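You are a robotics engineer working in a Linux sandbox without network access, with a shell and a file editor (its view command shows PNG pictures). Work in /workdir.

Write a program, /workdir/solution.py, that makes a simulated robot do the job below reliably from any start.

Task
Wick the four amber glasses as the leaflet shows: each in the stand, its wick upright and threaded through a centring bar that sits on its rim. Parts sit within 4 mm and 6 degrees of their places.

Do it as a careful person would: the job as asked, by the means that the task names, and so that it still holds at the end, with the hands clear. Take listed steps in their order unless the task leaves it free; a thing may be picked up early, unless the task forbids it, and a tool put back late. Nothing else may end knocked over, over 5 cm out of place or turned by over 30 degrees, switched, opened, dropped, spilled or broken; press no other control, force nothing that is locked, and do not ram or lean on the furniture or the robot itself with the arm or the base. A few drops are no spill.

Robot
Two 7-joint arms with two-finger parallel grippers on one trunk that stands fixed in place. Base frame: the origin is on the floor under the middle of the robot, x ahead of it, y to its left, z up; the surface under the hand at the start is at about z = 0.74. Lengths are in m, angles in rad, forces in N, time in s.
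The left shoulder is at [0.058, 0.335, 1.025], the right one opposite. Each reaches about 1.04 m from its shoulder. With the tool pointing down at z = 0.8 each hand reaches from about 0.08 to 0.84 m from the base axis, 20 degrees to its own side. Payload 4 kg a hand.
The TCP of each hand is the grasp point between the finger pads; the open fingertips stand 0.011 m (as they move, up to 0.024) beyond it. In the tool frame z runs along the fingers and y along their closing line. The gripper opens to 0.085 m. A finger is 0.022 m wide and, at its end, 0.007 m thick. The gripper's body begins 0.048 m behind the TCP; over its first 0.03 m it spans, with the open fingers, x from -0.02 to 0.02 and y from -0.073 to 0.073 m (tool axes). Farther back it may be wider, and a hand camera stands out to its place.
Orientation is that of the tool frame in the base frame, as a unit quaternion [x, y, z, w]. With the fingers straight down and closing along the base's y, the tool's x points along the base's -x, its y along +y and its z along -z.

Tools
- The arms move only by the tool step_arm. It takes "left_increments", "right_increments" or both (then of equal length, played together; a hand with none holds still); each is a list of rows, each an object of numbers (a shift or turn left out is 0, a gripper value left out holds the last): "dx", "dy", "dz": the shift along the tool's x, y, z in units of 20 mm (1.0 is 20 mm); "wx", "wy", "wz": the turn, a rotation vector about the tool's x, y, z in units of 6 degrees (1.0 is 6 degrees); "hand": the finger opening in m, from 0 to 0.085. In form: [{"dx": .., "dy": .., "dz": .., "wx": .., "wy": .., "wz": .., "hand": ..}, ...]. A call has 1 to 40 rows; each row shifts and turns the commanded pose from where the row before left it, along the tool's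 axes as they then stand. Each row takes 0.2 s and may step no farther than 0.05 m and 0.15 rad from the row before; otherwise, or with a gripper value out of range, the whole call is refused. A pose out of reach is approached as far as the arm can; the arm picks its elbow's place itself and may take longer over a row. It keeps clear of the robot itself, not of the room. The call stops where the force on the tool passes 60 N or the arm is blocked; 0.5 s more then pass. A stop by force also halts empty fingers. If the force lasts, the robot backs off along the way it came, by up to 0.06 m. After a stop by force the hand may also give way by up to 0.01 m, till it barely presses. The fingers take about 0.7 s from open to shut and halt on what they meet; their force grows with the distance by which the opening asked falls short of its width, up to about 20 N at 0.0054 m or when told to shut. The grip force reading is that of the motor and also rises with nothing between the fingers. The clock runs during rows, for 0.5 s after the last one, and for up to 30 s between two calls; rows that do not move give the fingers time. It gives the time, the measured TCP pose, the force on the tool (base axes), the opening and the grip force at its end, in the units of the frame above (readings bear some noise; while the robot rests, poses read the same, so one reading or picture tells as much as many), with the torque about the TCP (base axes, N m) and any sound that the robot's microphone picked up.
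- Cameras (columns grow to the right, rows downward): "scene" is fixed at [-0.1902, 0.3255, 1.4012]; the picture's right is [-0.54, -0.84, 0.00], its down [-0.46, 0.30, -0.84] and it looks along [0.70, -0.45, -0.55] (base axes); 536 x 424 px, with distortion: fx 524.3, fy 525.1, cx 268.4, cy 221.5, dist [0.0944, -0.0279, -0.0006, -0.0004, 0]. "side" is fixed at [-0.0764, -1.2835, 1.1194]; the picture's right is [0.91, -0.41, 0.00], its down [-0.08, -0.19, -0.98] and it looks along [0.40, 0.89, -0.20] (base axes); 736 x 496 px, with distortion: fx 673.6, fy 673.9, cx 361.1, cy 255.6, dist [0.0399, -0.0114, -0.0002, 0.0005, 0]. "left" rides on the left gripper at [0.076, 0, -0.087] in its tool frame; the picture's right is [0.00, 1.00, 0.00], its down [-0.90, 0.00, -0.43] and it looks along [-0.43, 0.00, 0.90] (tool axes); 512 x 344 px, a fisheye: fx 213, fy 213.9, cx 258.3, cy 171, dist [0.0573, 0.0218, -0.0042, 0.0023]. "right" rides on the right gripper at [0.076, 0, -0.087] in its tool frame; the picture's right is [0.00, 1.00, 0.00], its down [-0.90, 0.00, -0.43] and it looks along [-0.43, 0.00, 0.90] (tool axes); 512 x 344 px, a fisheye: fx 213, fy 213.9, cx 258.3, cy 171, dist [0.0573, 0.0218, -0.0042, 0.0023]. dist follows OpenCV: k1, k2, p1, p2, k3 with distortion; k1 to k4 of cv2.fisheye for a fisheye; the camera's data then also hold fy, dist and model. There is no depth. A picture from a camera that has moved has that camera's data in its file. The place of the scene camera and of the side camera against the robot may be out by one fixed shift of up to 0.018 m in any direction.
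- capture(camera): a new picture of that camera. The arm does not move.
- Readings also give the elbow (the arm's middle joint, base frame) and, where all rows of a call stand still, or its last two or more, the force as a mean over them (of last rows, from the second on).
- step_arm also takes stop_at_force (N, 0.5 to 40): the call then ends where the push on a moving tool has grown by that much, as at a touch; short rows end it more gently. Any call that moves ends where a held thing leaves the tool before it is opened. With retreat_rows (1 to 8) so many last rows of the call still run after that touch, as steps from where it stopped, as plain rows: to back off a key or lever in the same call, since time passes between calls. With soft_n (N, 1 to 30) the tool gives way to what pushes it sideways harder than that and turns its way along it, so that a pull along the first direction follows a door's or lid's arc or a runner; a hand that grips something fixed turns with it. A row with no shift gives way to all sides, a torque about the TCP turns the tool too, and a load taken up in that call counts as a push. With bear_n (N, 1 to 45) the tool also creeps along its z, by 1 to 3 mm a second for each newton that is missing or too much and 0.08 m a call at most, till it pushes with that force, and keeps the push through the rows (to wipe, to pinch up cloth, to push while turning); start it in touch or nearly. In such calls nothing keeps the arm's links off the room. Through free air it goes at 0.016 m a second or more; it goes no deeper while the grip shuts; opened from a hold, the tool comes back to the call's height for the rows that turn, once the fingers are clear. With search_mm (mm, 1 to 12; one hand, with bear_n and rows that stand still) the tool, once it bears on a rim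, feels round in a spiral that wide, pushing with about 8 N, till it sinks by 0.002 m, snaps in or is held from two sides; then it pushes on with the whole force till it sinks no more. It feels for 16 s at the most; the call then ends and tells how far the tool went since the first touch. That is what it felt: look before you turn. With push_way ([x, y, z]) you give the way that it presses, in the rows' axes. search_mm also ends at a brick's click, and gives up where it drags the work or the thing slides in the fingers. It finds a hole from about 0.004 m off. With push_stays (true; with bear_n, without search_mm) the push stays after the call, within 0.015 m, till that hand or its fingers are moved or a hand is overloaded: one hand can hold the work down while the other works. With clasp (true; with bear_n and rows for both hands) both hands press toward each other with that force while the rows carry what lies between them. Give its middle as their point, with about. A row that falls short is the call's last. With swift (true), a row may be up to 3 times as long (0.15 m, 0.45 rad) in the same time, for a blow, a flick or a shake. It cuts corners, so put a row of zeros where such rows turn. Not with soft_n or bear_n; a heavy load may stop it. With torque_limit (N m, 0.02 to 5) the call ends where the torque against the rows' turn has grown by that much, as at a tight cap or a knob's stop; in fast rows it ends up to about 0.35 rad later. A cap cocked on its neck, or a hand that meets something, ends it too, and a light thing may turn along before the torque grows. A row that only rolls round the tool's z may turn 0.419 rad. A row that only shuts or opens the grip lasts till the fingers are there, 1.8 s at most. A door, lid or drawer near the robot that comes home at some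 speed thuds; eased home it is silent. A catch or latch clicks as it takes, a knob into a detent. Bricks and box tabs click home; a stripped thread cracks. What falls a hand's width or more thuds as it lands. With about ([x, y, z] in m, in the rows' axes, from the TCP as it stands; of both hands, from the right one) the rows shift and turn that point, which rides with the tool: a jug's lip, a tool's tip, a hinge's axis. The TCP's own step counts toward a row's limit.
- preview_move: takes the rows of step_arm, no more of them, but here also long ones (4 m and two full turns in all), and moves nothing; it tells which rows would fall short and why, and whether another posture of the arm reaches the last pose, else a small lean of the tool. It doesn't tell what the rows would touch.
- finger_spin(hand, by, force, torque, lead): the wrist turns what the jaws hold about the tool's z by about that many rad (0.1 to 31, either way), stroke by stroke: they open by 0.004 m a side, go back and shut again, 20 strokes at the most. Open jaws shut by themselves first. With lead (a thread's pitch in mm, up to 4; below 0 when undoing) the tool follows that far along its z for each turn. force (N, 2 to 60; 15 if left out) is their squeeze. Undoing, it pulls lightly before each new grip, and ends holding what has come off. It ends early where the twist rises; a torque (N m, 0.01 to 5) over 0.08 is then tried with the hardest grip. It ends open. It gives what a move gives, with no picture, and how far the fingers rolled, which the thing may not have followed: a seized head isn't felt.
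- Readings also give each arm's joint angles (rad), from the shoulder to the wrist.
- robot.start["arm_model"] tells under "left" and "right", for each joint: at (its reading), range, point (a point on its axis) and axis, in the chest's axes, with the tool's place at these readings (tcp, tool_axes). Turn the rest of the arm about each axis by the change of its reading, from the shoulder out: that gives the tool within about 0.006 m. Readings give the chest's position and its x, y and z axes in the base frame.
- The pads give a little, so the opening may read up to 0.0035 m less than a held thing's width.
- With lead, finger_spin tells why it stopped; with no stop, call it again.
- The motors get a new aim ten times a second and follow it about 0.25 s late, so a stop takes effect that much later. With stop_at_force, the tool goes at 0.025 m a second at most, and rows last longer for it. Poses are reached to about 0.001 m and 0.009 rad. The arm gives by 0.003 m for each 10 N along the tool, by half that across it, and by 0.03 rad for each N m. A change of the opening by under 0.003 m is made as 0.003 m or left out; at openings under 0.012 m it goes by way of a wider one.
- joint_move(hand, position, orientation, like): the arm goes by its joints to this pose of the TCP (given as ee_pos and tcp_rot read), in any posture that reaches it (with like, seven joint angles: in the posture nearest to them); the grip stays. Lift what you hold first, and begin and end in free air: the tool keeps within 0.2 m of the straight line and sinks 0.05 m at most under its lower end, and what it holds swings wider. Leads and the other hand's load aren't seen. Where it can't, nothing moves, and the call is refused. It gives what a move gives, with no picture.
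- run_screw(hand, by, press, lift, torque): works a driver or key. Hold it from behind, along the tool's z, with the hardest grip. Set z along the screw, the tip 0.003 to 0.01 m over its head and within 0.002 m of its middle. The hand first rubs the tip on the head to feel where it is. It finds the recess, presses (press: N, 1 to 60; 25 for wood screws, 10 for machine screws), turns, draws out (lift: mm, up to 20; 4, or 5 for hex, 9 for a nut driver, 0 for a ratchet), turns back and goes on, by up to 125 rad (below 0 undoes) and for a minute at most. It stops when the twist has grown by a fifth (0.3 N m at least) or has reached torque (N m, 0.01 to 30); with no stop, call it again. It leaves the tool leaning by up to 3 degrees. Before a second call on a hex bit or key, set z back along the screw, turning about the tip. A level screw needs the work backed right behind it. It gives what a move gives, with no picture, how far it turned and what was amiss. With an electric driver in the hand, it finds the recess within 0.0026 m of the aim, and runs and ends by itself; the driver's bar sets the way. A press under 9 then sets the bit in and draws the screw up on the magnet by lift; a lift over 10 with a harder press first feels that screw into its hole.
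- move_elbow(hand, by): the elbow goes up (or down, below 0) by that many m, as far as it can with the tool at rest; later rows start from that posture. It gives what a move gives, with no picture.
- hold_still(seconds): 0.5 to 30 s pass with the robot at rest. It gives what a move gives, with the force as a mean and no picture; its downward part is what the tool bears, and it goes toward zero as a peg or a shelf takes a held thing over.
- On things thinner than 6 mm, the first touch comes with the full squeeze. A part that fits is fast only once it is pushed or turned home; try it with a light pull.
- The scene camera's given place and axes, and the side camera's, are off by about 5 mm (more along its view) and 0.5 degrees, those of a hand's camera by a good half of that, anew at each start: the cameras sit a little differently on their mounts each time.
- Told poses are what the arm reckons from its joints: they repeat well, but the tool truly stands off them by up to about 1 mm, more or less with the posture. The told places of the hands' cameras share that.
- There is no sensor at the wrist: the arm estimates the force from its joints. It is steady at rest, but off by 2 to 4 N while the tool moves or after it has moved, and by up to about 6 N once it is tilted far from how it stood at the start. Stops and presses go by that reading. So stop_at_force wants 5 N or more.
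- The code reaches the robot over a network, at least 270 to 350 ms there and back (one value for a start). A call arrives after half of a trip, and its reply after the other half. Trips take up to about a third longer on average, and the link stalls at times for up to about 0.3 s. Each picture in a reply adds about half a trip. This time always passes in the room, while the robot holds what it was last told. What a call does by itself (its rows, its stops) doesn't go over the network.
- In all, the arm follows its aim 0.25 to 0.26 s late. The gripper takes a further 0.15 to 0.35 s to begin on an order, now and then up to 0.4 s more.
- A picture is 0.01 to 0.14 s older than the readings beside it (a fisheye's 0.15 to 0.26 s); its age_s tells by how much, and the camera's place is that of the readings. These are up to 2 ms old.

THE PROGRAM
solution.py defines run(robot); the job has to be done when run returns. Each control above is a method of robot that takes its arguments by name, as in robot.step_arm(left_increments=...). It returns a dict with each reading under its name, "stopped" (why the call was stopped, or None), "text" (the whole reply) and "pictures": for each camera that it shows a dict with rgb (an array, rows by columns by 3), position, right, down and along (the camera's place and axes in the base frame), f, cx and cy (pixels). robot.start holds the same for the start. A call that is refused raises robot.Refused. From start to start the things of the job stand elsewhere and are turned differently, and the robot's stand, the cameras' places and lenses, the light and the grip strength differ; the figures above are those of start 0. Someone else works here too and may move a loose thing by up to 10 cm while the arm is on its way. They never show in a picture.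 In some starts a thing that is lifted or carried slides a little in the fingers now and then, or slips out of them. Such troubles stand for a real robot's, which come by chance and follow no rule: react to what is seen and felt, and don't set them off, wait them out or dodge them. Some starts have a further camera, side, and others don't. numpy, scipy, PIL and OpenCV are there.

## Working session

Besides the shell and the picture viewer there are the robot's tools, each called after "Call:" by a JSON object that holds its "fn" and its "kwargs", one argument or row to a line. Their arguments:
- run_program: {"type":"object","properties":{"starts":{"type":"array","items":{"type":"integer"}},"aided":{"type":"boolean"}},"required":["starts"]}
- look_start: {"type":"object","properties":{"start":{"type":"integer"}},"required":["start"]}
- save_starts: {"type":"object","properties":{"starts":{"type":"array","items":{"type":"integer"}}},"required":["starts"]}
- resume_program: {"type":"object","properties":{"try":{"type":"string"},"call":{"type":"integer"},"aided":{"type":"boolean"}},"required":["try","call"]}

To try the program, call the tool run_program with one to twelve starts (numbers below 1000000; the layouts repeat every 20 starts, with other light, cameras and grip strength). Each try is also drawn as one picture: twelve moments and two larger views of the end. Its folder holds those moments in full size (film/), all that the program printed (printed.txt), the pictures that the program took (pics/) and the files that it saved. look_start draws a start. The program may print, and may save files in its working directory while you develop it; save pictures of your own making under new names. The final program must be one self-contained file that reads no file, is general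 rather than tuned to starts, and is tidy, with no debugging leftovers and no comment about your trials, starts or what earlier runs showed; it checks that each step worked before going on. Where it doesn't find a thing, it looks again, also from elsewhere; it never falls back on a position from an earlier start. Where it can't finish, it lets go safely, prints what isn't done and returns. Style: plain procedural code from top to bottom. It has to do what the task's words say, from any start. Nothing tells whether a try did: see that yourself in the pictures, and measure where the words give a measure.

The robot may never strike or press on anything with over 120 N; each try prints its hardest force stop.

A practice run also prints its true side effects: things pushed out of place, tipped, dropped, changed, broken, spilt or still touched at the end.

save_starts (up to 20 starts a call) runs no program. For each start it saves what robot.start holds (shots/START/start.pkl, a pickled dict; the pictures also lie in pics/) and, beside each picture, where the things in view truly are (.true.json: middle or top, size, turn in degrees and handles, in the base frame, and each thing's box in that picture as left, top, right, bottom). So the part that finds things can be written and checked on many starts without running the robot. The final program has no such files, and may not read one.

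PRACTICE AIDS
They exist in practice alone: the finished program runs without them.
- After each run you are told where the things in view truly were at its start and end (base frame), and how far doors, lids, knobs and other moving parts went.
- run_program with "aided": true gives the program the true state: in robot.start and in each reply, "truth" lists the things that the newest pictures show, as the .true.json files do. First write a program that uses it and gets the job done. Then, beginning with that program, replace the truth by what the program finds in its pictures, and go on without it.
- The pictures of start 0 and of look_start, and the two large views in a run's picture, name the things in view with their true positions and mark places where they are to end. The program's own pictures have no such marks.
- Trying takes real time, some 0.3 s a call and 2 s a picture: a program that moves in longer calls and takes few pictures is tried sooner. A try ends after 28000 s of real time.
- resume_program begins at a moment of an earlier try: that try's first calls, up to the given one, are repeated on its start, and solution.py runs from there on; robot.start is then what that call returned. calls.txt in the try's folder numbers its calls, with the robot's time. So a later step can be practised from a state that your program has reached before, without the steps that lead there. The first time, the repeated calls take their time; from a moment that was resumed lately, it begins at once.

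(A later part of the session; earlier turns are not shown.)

Call:
{"fn": "run_program", "kwargs": {
  "starts": [100,101,118],
  "aided": true
}}

```text
start 100: the program ran to its end; ended at 1145 s after 532 calls; force stops 0; side effects: none; picture: runs/011_start100/film.png
truly, at the start (base frame, m): amber glass middle [0.473, 0.194, 0.777], turned -1.0 degrees; long wick middle [0.503, -0.385, 0.792], turned -90.0 degrees; centring bar middle [0.277, -0.189, 0.756], turned 134.0 degrees; amber glass middle [0.389, 0.103, 0.777], turned 70.0 degrees; long wick middle [0.503, -0.46, 0.792], turned -90.0 degrees; centring bar middle [0.418, -0.516, 0.756], turned -170.0 degrees; amber glass middle [0.329, -0.009, 0.777], turned 125.0 degrees; long wick middle [0.433, -0.385, 0.792], turned -90.0 degrees; centring bar middle [0.288, -0.247, 0.756], turned 13.0 degrees; amber glass middle [0.329, -0.107, 0.777], turned 54.0 degrees; long wick middle [0.433, -0.46, 0.792], turned -90.0 degrees; centring bar middle [0.342, -0.534, 0.756], turned -56.0 degrees; pouring stand middle [0.468, -0.17, 0.763], turned -90.0 degrees; blue work board middle [0.403, -0.17, 0.744], turned -90.0 degrees; candle batch leaflet middle [0.727, -0.193, 0.873], turned -87.0 degrees
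truly, at the end (base frame, m): amber glass middle [0.469, -0.054, 0.793], turned 0.0 degrees; long wick middle [0.467, -0.133, 0.814], turned -135.0 degrees; centring bar middle [0.277, -0.189, 0.756], turned 134.0 degrees; amber glass middle [0.467, -0.131, 0.793], turned 26.0 degrees; long wick middle [0.503, -0.46, 0.792], turned -90.0 degrees; centring bar middle [0.418, -0.516, 0.756], turned -170.0 degrees; amber glass middle [0.468, -0.209, 0.793], turned 125.0 degrees; long wick middle [0.433, -0.385, 0.792], turned -90.0 degrees; centring bar middle [0.288, -0.247, 0.756], turned 13.0 degrees; amber glass middle [0.468, -0.287, 0.793], turned 24.0 degrees; long wick middle [0.468, -0.053, 0.814], turned -89.0 degrees; centring bar middle [0.342, -0.534, 0.756], turned -56.0 degrees; pouring stand middle [0.468, -0.17, 0.763], turned -90.0 degrees; blue work board middle [0.403, -0.17, 0.744], turned -90.0 degrees; candle batch leaflet middle [0.727, -0.193, 0.873], turned -87.0 degrees
Starting over: a wick is not where it was seen
Starting over: a wick is not where it was seen
Starting over: a wick is not where it was seen
Starting over: a wick is not where it was seen
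Starting over: the fingers did not close on the wick
Starting over: a wick is not where it was seen
Starting over: a wick is not where it was seen
Starting over: a wick is not where it was seen
Starting over: a wick is not where it was seen
Starting over: a wick is not where it was seen
Starting over: a wick is not where it was seen
Starting over: a wick is not where it was seen
Not done: wick 1, wick 2, bar 1, bar 2, bar 3, bar 4

start 101: the program ran to its end; ended at 1059 s after 513 calls; force stops 0; side effects: none; picture: runs/011_start101/film.png
truly, at the start (base frame, m): amber glass middle [0.368, 0.133, 0.777], turned -4.0 degrees; long wick middle [0.553, -0.385, 0.792], turned -90.0 degrees; centring bar middle [0.423, -0.26, 0.756], turned -119.0 degrees; amber glass middle [0.405, 0.214, 0.777], turned -13.0 degrees; long wick middle [0.553, -0.46, 0.792], turned -90.0 degrees; centring bar middle [0.33, -0.449, 0.756], turned -55.0 degrees; amber glass middle [0.411, -0.016, 0.777], turned 14.0 degrees; long wick middle [0.483, -0.385, 0.792], turned -90.0 degrees; centring bar middle [0.32, -0.139, 0.756], turned -78.0 degrees; amber glass middle [0.57, 0.222, 0.777], turned -35.0 degrees; long wick middle [0.483, -0.46, 0.792], turned -90.0 degrees; centring bar middle [0.482, -0.515, 0.756], turned 83.0 degrees; pouring stand middle [0.518, -0.17, 0.763], turned -90.0 degrees; blue work board middle [0.453, -0.17, 0.744], turned -90.0 degrees; candle batch leaflet middle [0.756, -0.2, 0.873], turned -89.0 degrees
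truly, at the end (base frame, m): amber glass middle [0.518, -0.208, 0.793], turned -4.0 degrees; long wick middle [0.553, -0.385, 0.792], turned -90.0 degrees; centring bar middle [0.423, -0.26, 0.756], turned -119.0 degrees; amber glass middle [0.519, -0.132, 0.793], turned -58.0 degrees; long wick middle [0.553, -0.46, 0.792], turned -90.0 degrees; centring bar middle [0.33, -0.449, 0.756], turned -55.0 degrees; amber glass middle [0.518, -0.286, 0.793], turned -15.0 degrees; long wick middle [0.483, -0.385, 0.792], turned -90.0 degrees; centring bar middle [0.32, -0.139, 0.756], turned -78.0 degrees; amber glass middle [0.517, -0.054, 0.793], turned -35.0 degrees; long wick middle [0.52, -0.053, 0.814], turned -90.0 degrees; centring bar middle [0.482, -0.515, 0.756], turned 83.0 degrees; pouring stand middle [0.518, -0.17, 0.763], turned -90.0 degrees; blue work board middle [0.453, -0.17, 0.744], turned -90.0 degrees; candle batch leaflet middle [0.756, -0.2, 0.873], turned -89.0 degrees
Starting over: a wick is not where it was seen
Starting over: a wick is not where it was seen
Starting over: a wick is not where it was seen
Starting over: a wick is not where it was seen
Starting over: the fingers did not close on the wick
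Starting over: a wick is not where it was seen
Starting over: a wick is not where it was seen
Starting over: a wick is not where it was seen
Starting over: a wick is not where it was seen
Starting over: a wick is not where it was seen
Starting over: a wick is not where it was seen
Starting over: a wick is not where it was seen
Not done: wick 1, wick 2, wick 3, bar 1, bar 2, bar 3, bar 4

start 118: the program ran to its end; ended at 1317 s after 596 calls; force stops 0; side effects: none; picture: runs/011_start118/film.png
truly, at the start (base frame, m): amber glass middle [0.356, 0.141, 0.777], turned -37.0 degrees; long wick middle [0.503, -0.385, 0.792], turned -90.0 degrees; centring bar middle [0.246, -0.202, 0.756], turned -110.0 degrees; amber glass middle [0.287, -0.013, 0.777], turned -103.0 degrees; long wick middle [0.503, -0.46, 0.792], turned -90.0 degrees; centring bar middle [0.32, -0.546, 0.756], turned 88.0 degrees; amber glass middle [0.455, 0.058, 0.777], turned 1.0 degrees; long wick middle [0.433, -0.385, 0.792], turned -90.0 degrees; centring bar middle [0.431, -0.535, 0.756], turned 101.0 degrees; amber glass middle [0.486, 0.214, 0.777], turned 48.0 degrees; long wick middle [0.433, -0.46, 0.792], turned -90.0 degrees; centring bar middle [0.592, -0.433, 0.747], turned 102.0 degrees; pouring stand middle [0.468, -0.17, 0.763], turned -90.0 degrees; candle batch leaflet middle [0.721, -0.162, 0.873], turned -99.0 degrees; blue work board middle [0.403, -0.17, 0.744], turned -90.0 degrees
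truly, at the end (base frame, m): amber glass middle [0.469, -0.131, 0.793], turned -81.0 degrees; long wick middle [0.468, -0.053, 0.814], turned -90.0 degrees; centring bar middle [0.467, -0.054, 0.822], turned 1.0 degrees; amber glass middle [0.468, -0.288, 0.793], turned -134.0 degrees; long wick middle [0.468, -0.286, 0.814], turned -30.0 degrees; centring bar middle [0.468, -0.285, 0.822], turned -178.0 degrees; amber glass middle [0.469, -0.209, 0.793], turned 2.0 degrees; long wick middle [0.469, -0.21, 0.814], turned -165.0 degrees; centring bar middle [0.469, -0.131, 0.822], turned -179.0 degrees; amber glass middle [0.467, -0.053, 0.793], turned 14.0 degrees; long wick middle [0.468, -0.131, 0.814], turned -89.0 degrees; centring bar middle [0.469, -0.211, 0.822], turned 1.0 degrees; pouring stand middle [0.468, -0.17, 0.763], turned -90.0 degrees; blue work board middle [0.403, -0.17, 0.744], turned -90.0 degrees; candle batch leaflet middle [0.721, -0.162, 0.873], turned -99.0 degrees
Starting over: the stand is not where it was seen
Starting over: the fingers did not close on the wick
Starting over: a wick is not where it was seen
Starting over: the stand is not where it was seen
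Starting over: the stand is not where it was seen
Starting over: the stand is not where it was seen
Starting over: the arm fell short of its goal
Starting over: the arm fell short of its goal
Starting over: the stand is not where it was seen
Starting over: the arm fell short of its goal
Starting over: the arm fell short of its goal
Starting over: the stand is not where it was seen
Not done: glass 1, glass 2, glass 3, glass 4, wick 1, wick 2, wick 3, wick 4, bar 1, bar 2, bar 3, bar 4
```

```bash
cd /workdir; head -150 runs/011_start100/dev_log.txt | cut -c1-170
```

```text
joint_move [0.5198, 0.3299, 1.3999] [-0.213, -0.182, -0.138, 1.295, -0.093, 1.066, 0.068] [-0.0158, 0.3191, 1.4379] None
joint_move [0.4702, -0.4199, 1.0202] [-0.269, 0.297, -0.063, 1.592, 0.016, 1.258, 0.202] [0.177, -0.3681, 1.427] None
   m3 8 (0.3806 -0.5504 0.9803 yaw-180 lean0) err [ 0.6 -0.4  0.3] w 0.0853 F [-0.1, 1.6, 1.2] q [-0.6  0.3  0.   1.8 -0.   1.1  0.6] t18 
      pic 4
   m5 9 (0.5000 -0.4061 0.9806 yaw-180 lean0) err [ 0.  -0.1  0.6] w 0.0853 F [-1.8, -0.5, 0.3] q [-0.2  0.4 -0.1  1.6  0.   1.2  0.2] t21 
      pic 6
   m7 9 (0.3798 -0.2620 0.9800 yaw-180 lean0) err [-0.2  0.   0. ] w 0.0853 F [0.6, -0.5, 0.1] q [ 0.1  0.1 -0.2  1.9  0.   1.1 -0.2] t24 
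      pic 8
   m9 9 (0.5004 -0.1177 0.9796 yaw-180 lean0) err [ 0.4  0.3 -0.4] w 0.0853 F [-2.4, -0.7, -0.5] q [ 0.3  0.5 -0.2  1.4  0.1  1.2 -0.5] t27 
      pic 10
   m11 9 (0.3792 0.0255 0.9807 yaw-180 lean0) err [-0.8 -0.5  0.7] w 0.0853 F [0.0, -0.8, 0.1] q [ 0.7  0.5 -0.2  1.5  0.1  1.2 -0.9] t31 
      pic 12
   m13 9 (0.4588 0.1234 0.9722 yaw-180 lean15) err [-0.3  0.1  0.4] w 0.0853 F [-1.2, -1.4, 0.3] q [ 0.7  0.6 -0.2  1.3  0.2  1.  -1. ] t34 
      pic 14
      find board 0.93 0.71 (0.4038 -0.1698 0.7431 t0 h90)
      find stand 0.99 0.66 (0.4681 -0.1700 0.7614 t0 h90)
   m15 15 (0.4685 -0.1696 0.8802 yaw-180 lean0) err [0.4 0.4 0.2] w 0.0853 F [-1.9, 1.1, -0.5] q [ 0.2  0.5 -0.2  1.8  0.1  0.9 -0.5] t39 
      pic 16
   m17 14 (0.4687 -0.1697 0.8804 yaw-90 lean0) err [0.6 0.3 0.4] w 0.0853 F [-0.3, 0.3, 1.9] q [-0.   0.6 -0.6  1.8  0.4  0.9  0.8] t43 
      pic 18
   m19 6 (0.4679 -0.1701 0.8799 yaw-90 lean25) err [-0.2 -0.1 -0.1] w 0.0853 F [-1.2, -0.3, 0.3] q [-0.5  0.7 -0.9  1.9  0.2  0.7  1.2] t45 
      pic 20
   m21 13 (0.4686 -0.1701 0.8798 yaw-30 lean0) err [ 0.5 -0.1 -0.2] w 0.0853 F [-0.6, -0.1, 1.7] q [-0.2  0.7 -0.9  1.8  0.6  1.   1.7] t50 
      pic 22
   m23 6 (0.4676 -0.1700 0.8799 yaw-30 lean25) err [-0.5  0.  -0.1] w 0.0853 F [0.3, 1.0, 0.7] q [ 0.2  0.5 -0.7  2.   1.1  0.9  1.1] t52 
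      pic 24
CAL 0.74 (0.4679 -0.1700 0.7616 t0 h90) [ 0.2  0.3 -0.5] [-0.4  1.9 -7.3]
   m25 24 (0.4686 -0.2866 0.9000 yaw-180 lean0) err [ 0.3  0.4 -0.6] w 0.0853 F [-0.9, 0.6, 0.9] q [-0.1  0.4 -0.3  1.8  0.2  0.9 -0.2] t59 
      pic 26
   m27 14 (0.4687 -0.2869 0.9021 yaw-90 lean0) err [0.4 0.1 1.5] w 0.0853 F [-1.9, 0.5, 0.7] q [-0.4  0.5 -0.7  1.8  0.4  0.9  1.1] t63 
      pic 28
      stand 0.73 (0.4674 -0.1699 0.7616 t0 h90)
      settle glass 0.31/0.17/t20 0.31/0.17/t17 0.30/0.16/t20
      settle glass 0.36/0.23/t29 0.34/0.20/t21 0.32/0.17/t9
      find glass 0.86 0.23 (0.4739 -0.2873 0.7834 t29 h-0)
      settle glass 0.24/0.12/t33 0.23/0.11/t34 0.23/0.08/t14
      find glass 0.36 0.12 (0.4552 -0.2667 0.7969 t33 h-60)
  INSPECT glass 0 0.17 None 
   m29 5 (0.4671 -0.2087 0.8998 yaw-90 lean0) err [-0.5  0.2 -0.8] w 0.0853 F [-1.2, -0.4, 1.2] q [-0.2  0.6 -0.7  1.8  0.4  1.   0.9] t66 
      pic 30
   m31 14 (0.4670 -0.2084 0.9012 yaw-180 lean0) err [-0.6  0.5  0.6] w 0.0853 F [-0.8, 1.4, 0.6] q [ 0.1  0.5 -0.3  1.8  0.2  0.9 -0.4] t70 
      pic 32
      stand 0.74 (0.4677 -0.1699 0.7616 t0 h90)
      settle glass 0.33/0.19/t21 0.30/0.16/t18 0.29/0.15/t19
      settle glass 0.36/0.23/t29 0.34/0.19/t9 0.30/0.27/t79
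      find glass 0.79 0.23 (0.4728 -0.2114 0.7810 t29 h-0)
      settle glass 0.22/0.08/t14 0.22/0.09/t28 0.21/0.06/t13
      find glass 0.36 0.08 (0.4529 -0.2191 0.7861 t14 h-0)
  INSPECT glass 1 0.19 None 
   m33 5 (0.4676 -0.1311 0.9001 yaw-180 lean0) err [-0.  -0.2 -0.5] w 0.0853 F [-1.3, -0.4, 0.2] q [ 0.3  0.5 -0.3  1.7  0.2  0.9 -0.6] t74 
      pic 34
   m35 14 (0.4675 -0.1315 0.9004 yaw-90 lean0) err [-0.1 -0.6 -0.2] w 0.0853 F [-1.3, -0.4, 0.8] q [-0.   0.6 -0.7  1.7  0.4  1.   0.7] t78 
      pic 36
      stand 0.77 (0.4681 -0.1701 0.7616 t0 h90)
      settle glass 0.33/0.26/t61 0.32/0.17/t15 0.31/0.18/t25
      settle glass 0.37/0.22/t10 0.35/0.21/t29 0.31/0.28/t79
      find glass 0.74 0.22 (0.4732 -0.1306 0.7935 t10 h-0)
      settle glass 0.23/0.09/t12 0.23/0.09/t26 0.21/0.07/t11
      find glass 0.46 0.09 (0.4534 -0.1390 0.7862 t12 h-0)
  INSPECT glass 2 0.26 None 
   m37 5 (0.4675 -0.0536 0.9000 yaw-90 lean0) err [-0.2 -0.5 -0.6] w 0.0853 F [-1.9, 0.0, 0.2] q [ 0.2  0.7 -0.7  1.5  0.5  1.1  0.6] t82 
      pic 38
   m39 14 (0.4677 -0.0533 0.9005 yaw0 lean0) err [ 0.  -0.2 -0.1] w 0.0853 F [-0.1, -0.2, 0.9] q [ 0.   0.8 -1.1  1.5  0.8  1.2  1.9] t86 
      pic 40
      stand 0.76 (0.4684 -0.1701 0.7616 t0 h90)
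      settle glass 0.38/0.24/t26 0.34/0.20/t14 0.33/0.26/t61
      settle glass 0.34/0.21/t26 0.32/0.20/t31 0.31/0.17/t19
      find glass 0.80 0.21 (0.4591 -0.0343 0.7871 t26 h-0)
      settle glass 0.31/0.17/t21 0.30/0.18/t35 0.25/0.25/t88
      find glass 0.68 0.17 (0.4530 -0.0638 0.7856 t21 h60)
      settle glass 0.27/0.13/t18 0.26/0.29/t100 0.26/0.26/t94
      find glass 0.61 0.13 (0.4829 -0.0379 0.7858 t18 h-120)
      settle glass 0.26/0.26/t90 0.23/0.10/t27 0.23/0.08/t18
      find glass 0.43 0.26 (0.4871 -0.0763 0.7678 t90 h-91)
  INSPECT glass 3 0.24 None 
      settle glass 0.73/0.58/t1
      find glass 0.89 0.58 (0.4717 0.1948 0.7758 t1 h0)
      settle glass 0.68/0.53/t3 0.68/0.53/t4 0.68/0.53/t3
      find glass 0.89 0.53 (0.3872 0.1037 0.7753 t3 h59)
      settle glass 0.73/0.58/t1
      find glass 0.86 0.58 (0.3289 -0.1074 0.7765 t1 h-0)
      settle glass 0.66/0.51/t3 0.66/0.51/t4 0.66/0.51/t4
      find glass 0.83 0.51 (0.3272 -0.0081 0.7750 t3 h-179)
      settle bar 0.83/0.81/t3 0.73/0.71/t176 0.66/0.62/t55
      find bar 0.93 0.81 (0.2892 -0.2472 0.7576 t3 h13)
      settle bar 0.95/0.79/t3 0.74/0.66/t176 0.73/0.61/t55
      find bar 0.88 0.79 (0.4191 -0.5156 0.7572 t3 h11)
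      settle bar 0.81/0.71/t1 0.69/0.57/t55 0.63/0.59/t175
      find bar 0.87 0.71 (0.3424 -0.5339 0.7561 t1 h124)
      settle bar 0.65/0.59/t2 0.52/0.48/t55 0.50/0.50/t55
      find bar 0.81 0.59 (0.2772 -0.1899 0.7555 t2 h134)
      settle wick 0.69/0.54/t1
      find wick 0.79 0.54 (0.5037 -0.3848 0.7924 t1 h0)
      settle wick 0.75/0.60/t1
      find wick 0.78 0.60 (0.4340 -0.3849 0.7924 t1 h0)
      settle wick 0.71/0.56/t1
      find wick 0.76 0.56 (0.4339 -0.4600 0.7925 t1 h0)
      settle wick 0.64/0.49/t1
      find wick 0.74 0.49 (0.5039 -0.4598 0.7916 t1 h0)
SURVEY board (0.4031 -0.1699 0.7431 t0 h90) None False
SURVEY stand (0.4684 -0.1701 0.7616 t0 h90) None False
SURVEY glass (0.4717 0.1948 0.7758 t1 h0) None False
SURVEY glass (0.3872 0.1037 0.7753 t3 h59) None False
SURVEY glass (0.3289 -0.1074 0.7765 t1 h-0) None False
SURVEY glass (0.3272 -0.0081 0.7750 t3 h-179) None False
SURVEY bar (0.2892 -0.2472 0.7576 t3 h13) None False
SURVEY bar (0.4191 -0.5156 0.7572 t3 h11) None False
SURVEY bar (0.3424 -0.5339 0.7561 t1 h124) None False
SURVEY bar (0.2772 -0.1899 0.7555 t2 h134) None False
SURVEY wick (0.5037 -0.3848 0.7924 t1 h0) None False
SURVEY wick (0.4340 -0.3849 0.7924 t1 h0) None False
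SURVEY wick (0.4339 -0.4600 0.7925 t1 h0) None False
SURVEY wick (0.5039 -0.4598 0.7916 t1 h0) None False
FILL glass 0 glass (0.3289 -0.1074 0.7765 t1 h-0) cpu 11
   m41 14 (0.3293 -0.1074 0.8562 yaw-90 lean0) err [ 0.4  0.  -0.3] w 0.0853 F [-0.1, 0.4, 1.0] q [ 0.2  0.5 -0.7  2.1  0.5  0.7  0.4] t97 
      pic 42
   m43 14 (0.3292 -0.1070 0.8561 yaw0 lean0) err [ 0.3  0.4 -0.4] w 0.0853 F [-1.3, -0.4, 1.1] q [-0.1  0.7 -1.1  2.1  0.8  0.9  1.6] t101 
      pic 44
      settle glass 0.93/0.78/t1
  CLOSE glass 0.78 0.78 (0.3287 -0.1068 0.7763 t1 h-0)
  PLAN 0.02 (0.3288 -0.1070 0.7898 yaw-0 lean1) 0.051
   m45 3 (0.3283 -0.1076 0.8377 yaw0 lean0) err [-0.5 -0.6 -0.1] w 0.0652 F [-0.7, -1.0, 1.5] q [-0.   0.7 -1.1  2.1  0.8  0.8  1.6] t103 
   m46 13 (0.3286 -0.1071 0.7893 yaw-0 lean0) err [-0.2 -0.1 -0.5] w 0.0652 F [-1.5, 1.0, 2.3] q [ 0.   0.8 -0.9  2.1  1.   0.7  1.5] t107 
   m47 3 (0.3286 -0.1072 0.7896 yaw0 lean0) err  w 0.0508 F [-1.7, 0.9, 2.0] q [ 0.   0.8 -0.9  2.1  1.   0.7  1.5] t109 
   m48 5 (0.3283 -0.1077 0.8457 yaw0 lean0) err [-0.3 -0.5  0.1] w 0.0508 F [-0.7, -0.6, -0.2] q [-0.1  0.7 -1.1  2.1  0.8  0.9  1.6] t111 
   m49 11 (0.4685 -0.2875 0.8454 yaw-30 lean0) err [-0.2 -0.3 -0.2] w 0.0508 F [-1.1, 1.1, 0.1] q [-0.5  0.7 -1.   1.9  0.8  0.9  1.8] t114 
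      pic 50
      stand 0.55 (0.4679 -0.1694 0.7616 t0 h90)
  HELD glass 0.64 slid [-0.3 -0.1 -0.4] [-0.2 -0.8  0. ] (0.4690 -0.2875 0.8325 t1 h-30) 0.64 0.64 0.17 0.17 0.42 0.63 0.16 0.16
   m51 3 (0.4677 -0.2854 0.8449 yaw-30 lean1) err [-0.2  1.  -0.5] w 0.0508 F [0.3, 0.7, 0.7] q [-0.5  0.8 -1.   1.9  0.8  1.   1.8] t116 
   m52 12 (0.4680 -0.2867 0.8058 yaw-30 lean0) err [ 0.1 -0.3  5.7] w 0.0508 F [-2.9, 1.0, 1.9] q [-0.5  0.8 -0.9  1.9  0.9  0.9  1.7] t120 {'stopped': 'stopped in row 12
  DOWN [ 0.1 -0.3  1.7] (0.4684 -0.2867 0.7929 t0 h-30)
   m53 3 (0.4681 -0.2867 0.8058 yaw-30 lean1) err  w 0.062 F [-2.6, 1.1, 1.4] q [-0.5  0.8 -0.9  1.9  0.8  0.9  1.7] t122 
   m54 4 (0.4679 -0.2861 0.8535 yaw-30 lean1) err [-0.2  0.6 -0.3] w 0.062 F [-0.7, -0.4, -0.7] q [-0.5  0.7 -1.   1.9  0.8  1.   1.8] t124 
   m55 21 (0.4683 -0.2858 0.9007 yaw-180 lean0) err [0.2 0.6 0.1] w 0.0848 F [-1.4, 0.6, 1.4] q [-0.2  0.4 -0.4  1.8  0.2  0.9 -0.3] t129 
      pic 56
   m57 14 (0.4682 -0.2861 0.9007 yaw-90 lean0) err [0.1 0.3 0.1] w 0.0848 F [-1.2, 0.2, 0.6] q [-0.4  0.5 -0.8  1.8  0.5  1.   1. ] t133 
      pic 58
      stand 0.61 (0.4676 -0.1698 0.7616 t0 h90)
      settle glass 0.88/0.73/t1
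  INSPECT glass 0 0.73 (0.4684 -0.2864 0.7924 t1 h-180) off [-0.1 -0.4  1.2] t1.0 h-0.0 ok
      settle wick 0.25/0.10/t2
      settle wick 0.56/0.42/t21
      find wick 0.79 0.42 (0.4840 -0.2707 0.8122 t21 h-23)
  INSPECT wick 0 0.10 (0.4840 -0.2707 0.8122 t21 h-23) off [-15.8 -16.   -0.2] t21.4 h157.1 BAD
      settle bar 0.05/0.05/t179 0.05/0.05/t90 0.04/0.04/t55
  INSPECT bar 0 0.05 None 
FILL glass 1 glass (0.3272 -0.0081 0.7750 t3 h-179) cpu 13
   m59 14 (0.3259 -0.0086 0.8558 yaw-179 lean0) err [-1.3 -0.5  0.8] w 0.0848 F [-2.0, -1.8, 1.3] q [ 0.6  0.5 -0.3  1.9  0.2  0.8 -1.1] t138 
      pic 60
```

View /workdir/runs/011_start118/film.png

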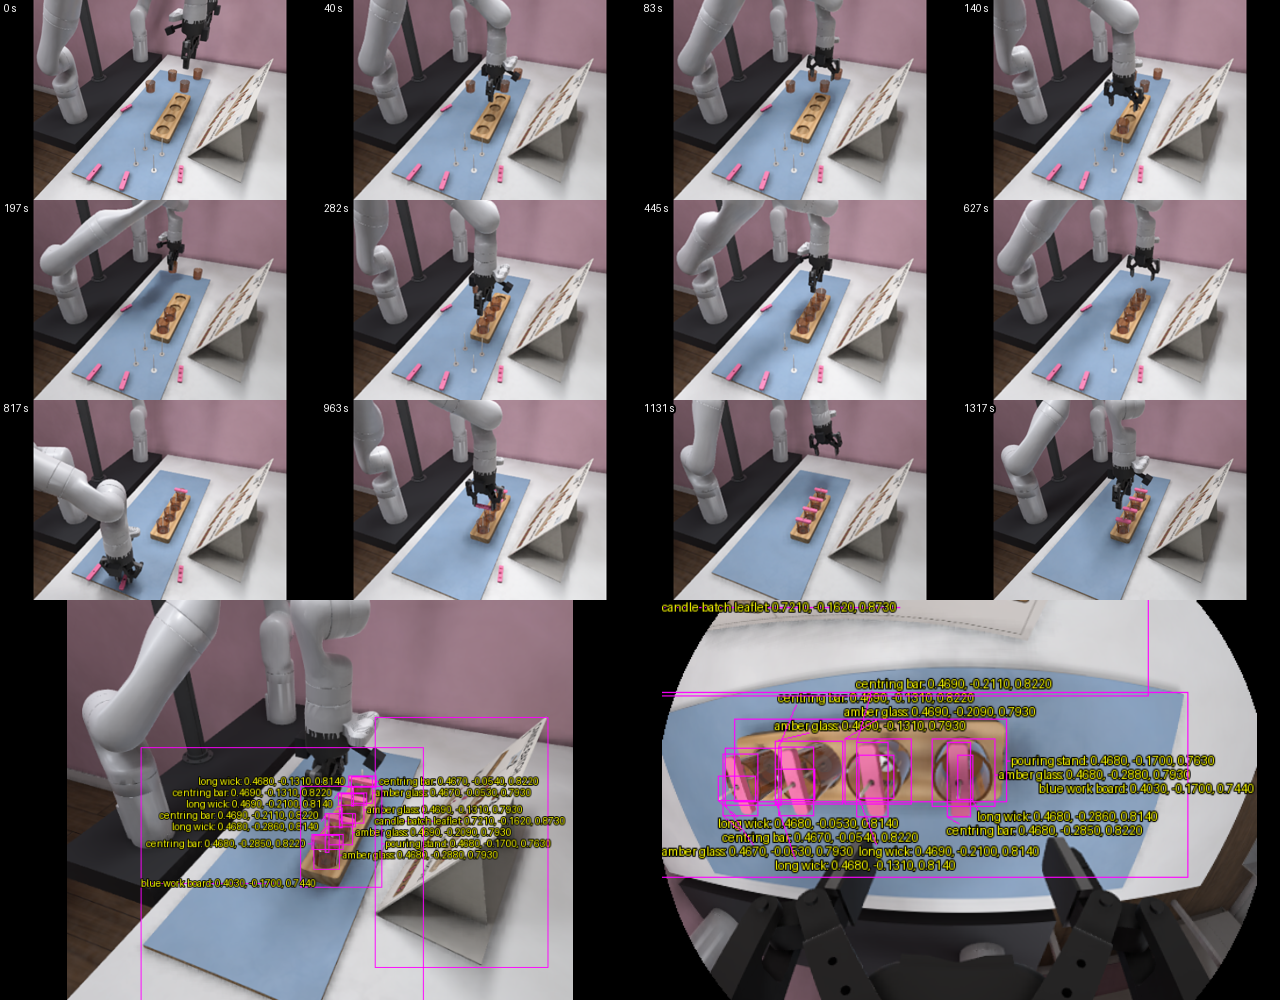

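```bash
cd /workdir; grep -v "^   m\|pic \|settle\|find\|SURVEY\|None $" runs/011_start118/dev_log.txt | cut -c1-150 | awk '!/stand 0\.[4-9]/' | head -190
```

```text
joint_move [0.52, 0.3301, 1.4006] [-0.173, -0.176, -0.117, 1.283, -0.065, 1.079, 0.051] [-0.0139, 0.323, 1.4391] None
joint_move [0.4699, -0.42, 1.0197] [-0.244, 0.295, -0.037, 1.595, 0.014, 1.253, 0.204] [0.1768, -0.3651, 1.4281] None
CAL 0.69 (0.4678 -0.1701 0.7622 t0 h90) [1.1 1.3 1.8] [-2.   3.2 -7.7]
FILL glass 0 glass (0.2849 -0.0127 0.7757 t2 h-120) cpu 17
  CLOSE glass 0.74 0.77 (0.2867 -0.0126 0.7770 t1 h-120)
  PLAN 0.02 (0.2869 -0.0127 0.7905 yaw0 lean1) 0.051
  HELD glass 0.64 slid [-0.5  0.  -0.5] [ 0.1 -0.4 -0. ] (0.4715 -0.2869 0.8336 t0 h-29) 0.64 0.50 0.22 0.20 0.15 0.64 0.14 0.40
  DOWN [-0.9 -0.4  1.8] (0.4673 -0.2873 0.7935 t0 h-29)
  INSPECT glass 0 0.68 (0.4675 -0.2871 0.7931 t2 h-180) off [0.4 0.4 1.3] t1.5 h-0.0 ok
FILL glass 1 glass (0.4531 0.0586 0.7764 t5 h-0) cpu 19
  CLOSE glass 0.72 0.75 (0.4547 0.0580 0.7769 t1 h-0)
  PLAN 0.00 (0.4549 0.0579 0.7903 yaw-90 lean1) 0.051
      stand 0.38 (0.4677 -0.1703 0.7622 t0 h90)
  HELD glass 0.55 slid [ 0.2  0.4 -0.6] [-0.2 -0.1 -0. ] (0.4669 -0.2085 0.8329 t0 h-90) 0.55 0.55 0.17 0.14 0.16 0.54 0.19 0.13
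  DOWN [0.7 0.2 1.7] (0.4687 -0.2092 0.7934 t0 h-90)
  INSPECT glass 1 0.70 (0.4695 -0.2088 0.7934 t1 h-180) off [-1.4 -0.   1.7] t1.1 h-0.0 ok
FILL glass 2 glass (0.3543 0.1408 0.7761 t3 h0) cpu 20
  CLOSE glass 0.75 0.77 (0.3559 0.1412 0.7769 t1 h0)
  PLAN 0.03 (0.3561 0.1411 0.7904 yaw0 lean1) 0.051
  HELD glass 0.64 slid [-0.4  0.1 -0. ] [ 0.1 -0.5 -0. ] (0.4675 -0.1310 0.8314 t0 h-44) 0.64 0.64 0.17 0.14 0.20 0.64 0.20 0.13
  DOWN [-0.8  0.1  1.4] (0.4681 -0.1311 0.7931 t0 h-44)
  INSPECT glass 2 0.68 (0.4685 -0.1307 0.7932 t1 h-180) off [-0.5 -0.3  1.5] t1.0 h0.0 ok
FILL glass 3 glass (0.4844 0.2151 0.7765 t2 h60) cpu 21
  CLOSE glass 0.72 0.79 (0.4857 0.2142 0.7769 t1 h60)
  PLAN 0.43 (0.4859 0.2140 0.7904 yaw-90 lean1) 0.051
      stand 0.30 (0.4690 -0.1708 0.7621 t0 h90)
TROUBLE the stand is not where it was seen
  DOWN [-0.4 -0.3  0.8] (0.3242 -0.0105 0.7776 t0 h-80)
      stand 0.39 (0.4673 -0.1704 0.7627 t0 h91)
  INSPECT glass 0 0.66 (0.4677 -0.2870 0.7936 t1 h-179) off [ 0.7 -0.4  1.5] t1.3 h0.0 ok
      stand 0.38 (0.4678 -0.1701 0.7625 t0 h90)
  INSPECT glass 1 0.69 (0.4697 -0.2091 0.7932 t2 h-180) off [-1.7  0.   1.2] t1.6 h-0.0 ok
  INSPECT wick 1 0.12 (0.4490 -0.2279 0.8114 t31 h-0) off [19.2 18.7 -2. ] t30.9 h179.6 BAD
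  INSPECT glass 2 0.65 (0.4692 -0.1305 0.7933 t1 h-180) off [-1.1 -0.4  1.3] t1.3 h-0.0 ok
FILL glass 3 glass (0.3249 -0.0121 0.7765 t2 h180) cpu 34
  CLOSE glass 0.75 0.75 (0.3249 -0.0106 0.7768 t1 h180)
  PLAN 0.03 (0.3248 -0.0108 0.7903 yaw-180 lean1) 0.051
      stand 0.32 (0.4668 -0.1704 0.7624 t0 h90)
  HELD glass 0.57 slid [ 0.5 -0.1 -0.9] [-0.3  0.4 -0. ] (0.4681 -0.0541 0.8339 t1 h136) 0.57 0.47 0.17 0.15 0.43 0.56 0.14 0.41
  DOWN [0.7 0.1 1.9] (0.4675 -0.0533 0.7939 t0 h135)
  INSPECT glass 3 0.65 (0.4669 -0.0529 0.7931 t1 h-180) off [1.7 0.3 1.2] t1.2 h-0.0 ok
FILL wick 3 wick (0.5052 -0.3844 0.7921 t1 h-0) cpu 37
  CLOSE wick 0.78 0.78 (0.5031 -0.3850 0.7931 t0 h-0)
  PLAN 0.09 (0.5031 -0.3851 0.8320 yaw-180 lean0) 0.003
  HELD wick 0.69 slid [-0.6 -0.4  0.7] [ 0.   0.1 -0. ] (0.4664 -0.0530 0.9127 t0 h-180) 0.69 0.68 0.61 0.37 0.41 0.69 0.37 0.35
  DOWN [-0.2  0.1  1.4] (0.4694 -0.0520 0.8145 t0 h180)
  INSPECT glass 3 0.70 (0.4670 -0.0531 0.7933 t1 h-180) off [1.2 0.6 1.4] t1.3 h-0.0 ok
  INSPECT wick 3 0.74 (0.4698 -0.0522 0.8140 t0 h-180) off [-1.5 -0.2  0.8] t0.2 h-0.0 ok
FILL wick 2 wick (0.4333 -0.4607 0.7918 t1 h-0) cpu 40
  CLOSE wick 0.77 0.83 (0.4331 -0.4600 0.7931 t0 h0)
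  PLAN 0.09 (0.4331 -0.4602 0.8320 yaw-90 lean0) 0.003
      stand 0.37 (0.4682 -0.1700 0.7624 t0 h90)
  HELD wick 0.49 slid [-0.3  0.5 -0.1] [-0.2 -0.1 -0. ] (0.4700 -0.1304 0.9128 t0 h-90) 0.49 0.49 0.22 0.22 0.14 0.45 0.08 0.31
  DOWN [-0.   0.1  1.8] (0.4679 -0.1308 0.8149 t0 h-90)
      stand 0.37 (0.4682 -0.1696 0.7623 t0 h91)
  INSPECT glass 2 0.70 (0.4683 -0.1305 0.7932 t1 h-179) off [-0.5 -0.1  1.4] t1.3 h0.0 ok
  INSPECT wick 2 0.53 (0.4680 -0.1307 0.8134 t0 h-179) off [-0.2  0.1  0.2] t0.3 h0.0 ok
FILL wick 1 wick (0.4495 -0.2275 0.8112 t31 h0) cpu 42
  CLOSE wick 0.42 0.60 (0.4514 -0.2294 0.8102 t27 h0)
  PLAN 0.73 (0.4765 -0.2315 0.8590 yaw-180 lean27) 0.003
TROUBLE the fingers did not close on the wick
      stand 0.36 (0.4667 -0.1703 0.7609 t0 h91)
  INSPECT glass 0 0.70 (0.4675 -0.2869 0.7932 t1 h-179) off [ 1.  -0.4  2.8] t1.3 h-0.0 BAD
      stand 0.35 (0.4675 -0.1703 0.7609 t0 h90)
  INSPECT glass 1 0.66 (0.4695 -0.2091 0.7934 t1 h-180) off [-1.7 -0.1  3. ] t1.2 h0.0 BAD
  INSPECT wick 1 0.12 (0.4488 -0.2293 0.8096 t31 h-0) off [19.2 19.8 -2.2] t31.4 h179.5 BAD
      stand 0.36 (0.4686 -0.1702 0.7610 t0 h91)
  INSPECT glass 2 0.69 (0.4685 -0.1304 0.7933 t1 h-179) off [-0.3 -0.8  2.8] t1.3 h0.0 ok
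  INSPECT wick 2 0.51 (0.4684 -0.1307 0.8120 t0 h-179) off [-0.2 -0.5  0.2] t0.3 h-0.0 ok
      stand 0.38 (0.4690 -0.1709 0.7611 t0 h90)
  INSPECT glass 3 0.67 (0.4665 -0.0531 0.7931 t1 h-180) off [ 1.6 -0.8  2.6] t1.1 h0.0 BAD
  INSPECT wick 3 0.63 (0.4705 -0.0525 0.8122 t0 h-180) off [-2.4 -1.4  0.4] t0.4 h0.0 ok
FILL glass 0 glass (0.4688 -0.2876 0.7934 t1 h-180) cpu 53
  CLOSE glass 0.72 0.74 (0.4673 -0.2872 0.7930 t1 h-180)
  PLAN 0.00 (0.4671 -0.2873 0.8065 yaw-90 lean1) 0.051
      stand 0.32 (0.4670 -0.1710 0.7611 t0 h90)
  HELD glass 0.64 slid [-0.1 -0.  -0.8] [ 0.3 -0.1 -0. ] (0.4693 -0.2880 0.8315 t0 h-90) 0.64 0.17 0.11 0.11 0.17 0.63 0.14 0.33
  DOWN [0.3 0.1 3.4] (0.4682 -0.2879 0.7940 t0 h-90)
      stand 0.36 (0.4665 -0.1702 0.7611 t0 h91)
  INSPECT glass 0 0.69 (0.4681 -0.2878 0.7927 t1 h-179) off [-0.2  0.6  2.1] t1.3 h-0.0 ok
  INSPECT wick 0 0.10 (0.4457 -0.3061 0.8098 t30 h77) off [22.5 18.6 -2.1] t30.4 h-104.1 BAD
FILL glass 1 wick (0.4480 -0.2293 0.8098 t31 h0) cpu 55
  CLOSE wick 0.17 0.21 (0.4487 -0.2292 0.8093 t35 h-0)
TROUBLE a wick is not where it was seen
      stand 0.35 (0.4669 -0.1699 0.7620 t0 h91)
  INSPECT glass 0 0.71 (0.4683 -0.2878 0.7933 t1 h-179) off [-0.1  0.9  1.7] t1.0 h-0.0 ok
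      stand 0.35 (0.4677 -0.1686 0.7620 t0 h90)
  INSPECT glass 1 0.69 (0.4696 -0.2088 0.7932 t2 h-180) off [-1.7  1.2  1.7] t1.5 h-0.0 ok
      stand 0.37 (0.4685 -0.1696 0.7620 t0 h90)
  INSPECT glass 2 0.69 (0.4692 -0.1305 0.7935 t1 h-180) off [-1.  -0.1  2. ] t1.3 h-0.0 ok
  INSPECT wick 2 0.68 (0.4683 -0.1308 0.8136 t0 h-180) off [-0.1  0.3  0.8] t0.4 h-0.0 ok
  INSPECT glass 3 0.70 (0.4672 -0.0530 0.7932 t1 h-180) off [1.4 0.4 1.7] t1.2 h-0.0 ok
  INSPECT wick 3 0.72 (0.4699 -0.0522 0.8135 t0 h-180) off [-1.4 -0.5  0.7] t0.3 h-0.0 ok
FILL wick 1 wick (0.4346 -0.3859 0.7919 t3 h0) cpu 66
  CLOSE wick 0.69 0.63 (0.4330 -0.3850 0.7931 t0 h0)
  PLAN 0.12 (0.4331 -0.3851 0.8320 yaw-180 lean0) 0.003
  HELD wick 0.55 slid [-0.1 -0.5  0.3] [ 0.2 -0.2  0. ] (0.4704 -0.2095 0.8876 t0 h105) 0.55 0.53 0.50 0.44 0.38 0.39 0.33 0.23
  DOWN [0.4 0.2 2.1] (0.4689 -0.2085 0.8148 t0 h105)
      stand 0.35 (0.4677 -0.1687 0.7620 t0 h90)
  INSPECT glass 1 0.72 (0.4697 -0.2090 0.7932 t1 h-180) off [-1.7  1.4  1.7] t1.4 h-0.0 ok
  INSPECT wick 1 0.64 (0.4688 -0.2080 0.8134 t0 h-180) off [-0.8  0.4  0.6] t0.3 h-0.0 ok
FILL wick 0 wick (0.5042 -0.4607 0.7924 t2 h0) cpu 69
  CLOSE wick 0.77 0.81 (0.5029 -0.4601 0.7927 t0 h0)
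  PLAN 0.14 (0.5030 -0.4602 0.8316 yaw-180 lean0) 0.003
      stand 0.37 (0.4653 -0.1703 0.7620 t0 h91)
  HELD wick 0.79 slid [ 1.1 -0.5 -1.3] [-0.1 -0.9 -0. ] (0.4693 -0.2849 0.8888 t1 h-150) 0.79 0.69 0.58 0.50 0.79 0.71 0.43 0.40
  DOWN [-0.7 -0.6  3.3] (0.4658 -0.2880 0.8161 t0 h-150)
      stand 0.36 (0.4670 -0.1701 0.7620 t0 h91)
  INSPECT glass 0 0.73 (0.4684 -0.2876 0.7932 t1 h-179) off [0.3 0.5 1.7] t1.0 h-0.0 ok
  INSPECT wick 0 0.72 (0.4657 -0.2882 0.8143 t0 h-179) off [2.9 1.1 1.6] t0.1 h-0.0 BAD
FILL wick 0 wick (0.4657 -0.2882 0.8143 t0 h-179) cpu 71
  CLOSE wick 0.67 0.52 (0.4655 -0.2883 0.8147 t0 h-179)
  PLAN 0.13 (0.4653 -0.2883 0.8536 yaw-89 lean0) 0.003
  HELD wick 0.47 slid [-0.  -0.3 -0.3] [ 0.1 -0.1  0. ] (0.4679 -0.2871 0.8448 t0 h-74) 0.47 0.47 0.27 0.27 0.31 0.48 0.32 0.24
  DOWN [0.1 0.2 2.3] (0.4679 -0.2878 0.8151 t0 h-60)
      stand 0.36 (0.4667 -0.1697 0.7620 t0 h91)
  INSPECT glass 0 0.72 (0.4685 -0.2877 0.7934 t1 h-179) off [-0.   1.   1.9] t1.1 h-0.0 ok
  INSPECT wick 0 0.72 (0.4675 -0.2882 0.8143 t0 h-179) off [0.9 1.4 1.5] t0.3 h0.0 ok
FILL bar 3 bar (0.2489 -0.2031 0.7590 t2 h69) cpu 75
  CLOSE bar 0.64 0.67 (0.2464 -0.2016 0.7567 t1 h70)
  PLAN 1.26 (0.2476 -0.1982 0.7783 yaw-110 lean11) 0.016
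      stand 0.39 (0.4692 -0.1709 0.7620 t0 h91)
  HELD bar 0.56 slid [-1.5 -0.3  0.2] [-0.  -0.5 -0.1] (0.4664 -0.0537 0.8930 t1 h1) 0.56 0.57 0.52 0.20 0.57 0.57 0.23 0.28
  DOWN [-1.   1.3  2. ] (0.4657 -0.0526 0.8231 t0 h1)
      stand 0.38 (0.4690 -0.1709 0.7621 t0 h91)
  INSPECT glass 3 0.51 (0.4666 -0.0527 0.7937 t1 h-179) off [ 1.3 -1.2  2.2] t1.3 h0.0 ok
  INSPECT wick 3 0.42 (0.4684 -0.0537 0.8132 t2 h-179) off [-0.5 -0.3  0.3] t2.4 h-0.0 ok
  INSPECT bar 3 0.60 (0.4672 -0.0540 0.8225 t1 h-179) off [0.7 0.  1.5] t0.9 h0.2 ok
FILL bar 2 bar (0.4323 -0.5343 0.7578 t3 h101) cpu 79
  CLOSE bar 0.73 0.78 (0.4306 -0.5346 0.7573 t1 h102)
  PLAN 0.66 (0.4308 -0.5350 0.7793 yaw-78 lean1) 0.016
      stand 0.31 (0.4680 -0.1696 0.7621 t0 h91)
  HELD bar 0.46 slid [-1.1 -0.3  0.6] [-0.   0.8 -0.3] (0.4690 -0.1324 0.8919 t0 h1) 0.46 0.25 0.21 0.24 0.26 0.46 0.17 0.44
  DOWN [-0.4 -0.7  2.3] (0.4669 -0.1312 0.8234 t0 h1)
      stand 0.32 (0.4685 -0.1699 0.7621 t0 h91)
  INSPECT glass 2 0.51 (0.4688 -0.1304 0.7929 t1 h-179) off [-0.6 -0.5  1.3] t1.2 h0.0 ok
  INSPECT wick 2 0.31 (0.4543 -0.1517 0.8121 t31 h153) off [14.1 20.7 -0.8] t30.6 h-27.3 BAD
  INSPECT bar 2 0.52 (0.4687 -0.1314 0.8217 t2 h-178) off [-0.5  0.5  0.6] t1.8 h1.7 ok
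FILL bar 1 bar (0.3219 -0.5460 0.7579 t5 h85) cpu 83
  CLOSE bar 0.76 0.82 (0.3198 -0.5460 0.7573 t0 h87)
  PLAN 0.76 (0.3200 -0.5460 0.7792 yaw-273 lean0) 0.016
      stand 0.28 (0.4672 -0.1699 0.7621 t0 h91)
TROUBLE the stand is not where it was seen
  DOWN [ 0.8 -0.9  1.4] (0.3250 -0.0107 0.7573 t0 h180)
      stand 0.33 (0.4671 -0.1694 0.7620 t0 h91)
  INSPECT glass 0 0.73 (0.4684 -0.2877 0.7929 t1 h-179) off [0.  1.3 1.4] t1.1 h-0.0 ok
  INSPECT wick 0 0.74 (0.4677 -0.2882 0.8141 t0 h-179) off [0.7 1.8 1.3] t0.4 h0.0 ok
      stand 0.33 (0.4676 -0.1687 0.7621 t0 h90)
  INSPECT glass 1 0.73 (0.4694 -0.2088 0.7933 t1 h-180) off [-1.6  1.1  1.7] t1.1 h-0.0 ok
  INSPECT wick 1 0.74 (0.4687 -0.2080 0.8136 t0 h-180) off [-0.9  0.3  0.7] t0.2 h-0.0 ok
      stand 0.34 (0.4683 -0.1700 0.7620 t0 h90)
  INSPECT glass 2 0.53 (0.4689 -0.1299 0.7933 t2 h-180) off [-0.9 -1.1  1.8] t1.7 h0.0 ok
  INSPECT wick 2 0.37 (0.4682 -0.1302 0.8130 t1 h-180) off [-0.1 -0.9  0.2] t0.8 h0.0 ok
  INSPECT bar 2 0.51 (0.4686 -0.1313 0.8220 t0 h-179) off [-0.5  0.3  1. ] t0.4 h0.4 ok
      stand 0.39 (0.4687 -0.1701 0.7620 t0 h90)
  INSPECT glass 3 0.53 (0.4672 -0.0528 0.7932 t1 h-180) off [ 1.  -0.3  1.8] t1.1 h-0.0 ok
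  INSPECT wick 3 0.43 (0.4681 -0.0537 0.8133 t2 h-180) off [0.1 0.6 0.5] t2.3 h-0.0 ok
  INSPECT bar 3 0.55 (0.4672 -0.0546 0.8218 t1 h-179) off [1.1 1.4 0.8] t0.8 h0.9 ok
FILL bar 0 bar (0.3257 -0.0113 0.7572 t2 h0) cpu 91
  CLOSE bar 0.72 0.69 (0.3247 -0.0108 0.7566 t1 h0)
  PLAN 1.22 (0.3246 -0.0106 0.7731 yaw-90 lean1) 0.064
  HELD bar 0.56 slid [-2.6 -0.2  1.6] [-0.3 -0.8  0.4] (0.4705 -0.2894 0.8913 t1 h180) 0.56 0.53 0.06 0.05 0.05 0.54 0.06 0.06
  DOWN [-0.1 -1.9 -0.4] (0.4676 -0.2869 0.8206 t0 h-179)
      stand 0.31 (0.4667 -0.1703 0.7620 t0 h91)
  INSPECT glass 0 0.56 (0.4681 -0.2873 0.7934 t1 h-179) off [0.2 0.  1.8] t1.4 h-0.0 ok
  INSPECT bar 0 0.58 (0.4679 -0.2843 0.8226 t1 h-178) off [ 0.4 -2.9  1.6] t1.2 h0.8 BAD
FILL bar 0 bar (0.4679 -0.2843 0.8226 t1 h-178) cpu 93
  CLOSE bar 0.63 0.57 (0.4683 -0.2843 0.8223 t2 h-179)
  PLAN 1.43 (0.4688 -0.2842 0.8388 yaw-89 lean2) 0.064
      stand 0.39 (0.4668 -0.1687 0.7620 t0 h91)
  HELD bar 0.58 slid [-2.2 -0.   1.7] [-0.1  0.7  0.1] (0.4678 -0.2899 0.8510 t0 h1) 0.58 0.59 0.02 0.01 0.02 0.59 0.01 0.00
  DOWN [ 0.3 -0.2  0.2] (0.4683 -0.2859 0.8212 t0 h0)
      stand 0.31 (0.4668 -0.1699 0.7620 t0 h91)
  INSPECT glass 0 0.56 (0.4684 -0.2875 0.7931 t1 h-179) off [-0.1  0.6  1.6] t1.1 h-0.0 ok
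  INSPECT bar 0 0.59 (0.4678 -0.2850 0.8227 t1 h-177) off [ 0.4 -1.9  1.6] t1.4 h2.0 ok
FILL bar 1 bar (0.5936 -0.4326 0.7440 t5 h104) cpu 97
  CLOSE bar 0.74 0.59 (0.5913 -0.4328 0.7472 t178 h103)
  PLAN 24.45 (0.5827 -0.4351 0.7629 yaw-167 lean40) 0.064
  DOWN [-0.  -0.4  1.4] (0.3245 -0.0105 0.7596 t105 h-60)
FILL bar 1 bar (0.3245 -0.0105 0.7596 t105 h-60) cpu 100
  CLOSE bar 0.61 0.52 (0.3254 -0.0090 0.7575 t90 h-58)
  PLAN 4.32 (0.3173 -0.0141 0.7709 yaw32 lean30) 0.064
  HELD bar 0.43 slid [-0.7 -0.4  0.1] [ 0.2  0.  -0.3] (0.4669 -0.2096 0.8881 t0 h-179) 0.43 0.39 0.08 0.09 0.09 0.37 0.09 0.09
  DOWN [ 0.1 -0.3  3.8] (0.4683 -0.2116 0.8248 t0 h-180)
      stand 0.31 (0.4676 -0.1709 0.7620 t0 h90)
  INSPECT glass 1 0.52 (0.4692 -0.2090 0.7931 t1 h-180) off [-1.4 -1.   1.6] t1.0 h-0.0 ok
  INSPECT wick 1 0.42 (0.4685 -0.2106 0.8125 t2 h-180) off [-0.7  0.6 -0.3] t1.6 h0.0 ok
  INSPECT bar 1 0.58 (0.4688 -0.2115 0.8225 t0 h-179) off [-0.9  1.6  1.5] t0.4 h0.5 ok
      stand 0.29 (0.4667 -0.1704 0.7620 t0 h91)
TROUBLE the stand is not where it was seen
```

```bash
cd /workdir; grep -B3 "TROUBLE the arm" runs/011_start118/dev_log.txt | cut -c1-330 | head -12; grep -h "stand 0" runs/011_start118/dev_log.txt | awk '{printf "%s ",$2}'; grep END runs/011*/dev_log.txt; grep -A40 "FILL bar.*t1[78]" runs/011_start118/dev_log.txt | grep "^   m" | cut -c1-250
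```

```text
   m517 9 (0.3795 0.0253 0.9793 yaw-180 lean0) err [-0.5 -0.7 -0.7] w 0.0853 F [-0.1, 1.0, 0.0] q [ 1.6  1.1  1.8  1.5  2.1 -1.8 -3.1] t1166 
      pic 518
   m519 9 (0.4132 0.0670 0.9767 yaw-180 lean6) err [-45.9 -56.3   4.9] w 0.0853 F [-1.0, 0.9, -0.7] q [ 1.5  1.3  2.1  1.4  1.7 -2.1 -3.1] t1168 {'right hand out of reach, approached as far as the arm can': 'row 4 (row 4: joint 6, 7 at its end (1 is at the shoulder); short by 0.018 m and 0.035 rad)'}
TROUBLE the arm fell short of its goal
--
   m530 9 (0.4534 0.0149 0.9715 yaw-180 lean15) err [-0.1  0.1 -0.3] w 0.0853 F [0.0, 2.3, -0.1] q [ 1.5  1.1  1.9  1.7  1.8 -1.7 -2.9] t1190 
      pic 531
   m532 9 (0.3929 0.0913 0.9713 yaw-180 lean15) err [ 44.9 -55.5  -0.5] w 0.0853 F [-0.6, 1.7, -0.1] q [ 1.6  1.4  2.1  1.6  1.6 -2.  -3.1] t1192 {'right hand out of reach, approached as far as the arm can': 'row 5 (row 5: joint 7 at its end (1 is at the shoulder); short by 0.023 m and 0.017 rad)'}
TROUBLE the arm fell short of its goal
--
   m563 9 (0.3802 -0.1176 0.9811 yaw-180 lean0) err [0.2 0.4 1.1] w 0.0853 F [-0.1, 2.1, -0.5] q [ 1.5  1.1  2.   1.8  2.2 -1.8 -2.6] t1253 
      pic 564
stand 0.67 0.71 0.73 0.71 0.50 0.57 0.38 0.51 0.45 0.48 0.30 stand 0.39 0.38 0.46 0.50 0.32 0.41 0.46 0.43 0.37 0.37 stand 0.36 0.35 0.36 0.38 0.32 0.36 stand 0.35 0.35 0.37 0.41 0.45 0.35 0.37 0.36 0.40 0.36 0.39 0.38 0.31 0.32 0.28 stand 0.33 0.33 0.34 0.39 0.41 0.31 0.39 0.31 0.48 0.31 0.29 stand 0.25 stand 0.31 0.30 stand 0.26 runs/011_start100/dev_log.txt:END cpu 120
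runs/011_start101/dev_log.txt:END cpu 111
runs/011_start118/dev_log.txt:END cpu 109
```

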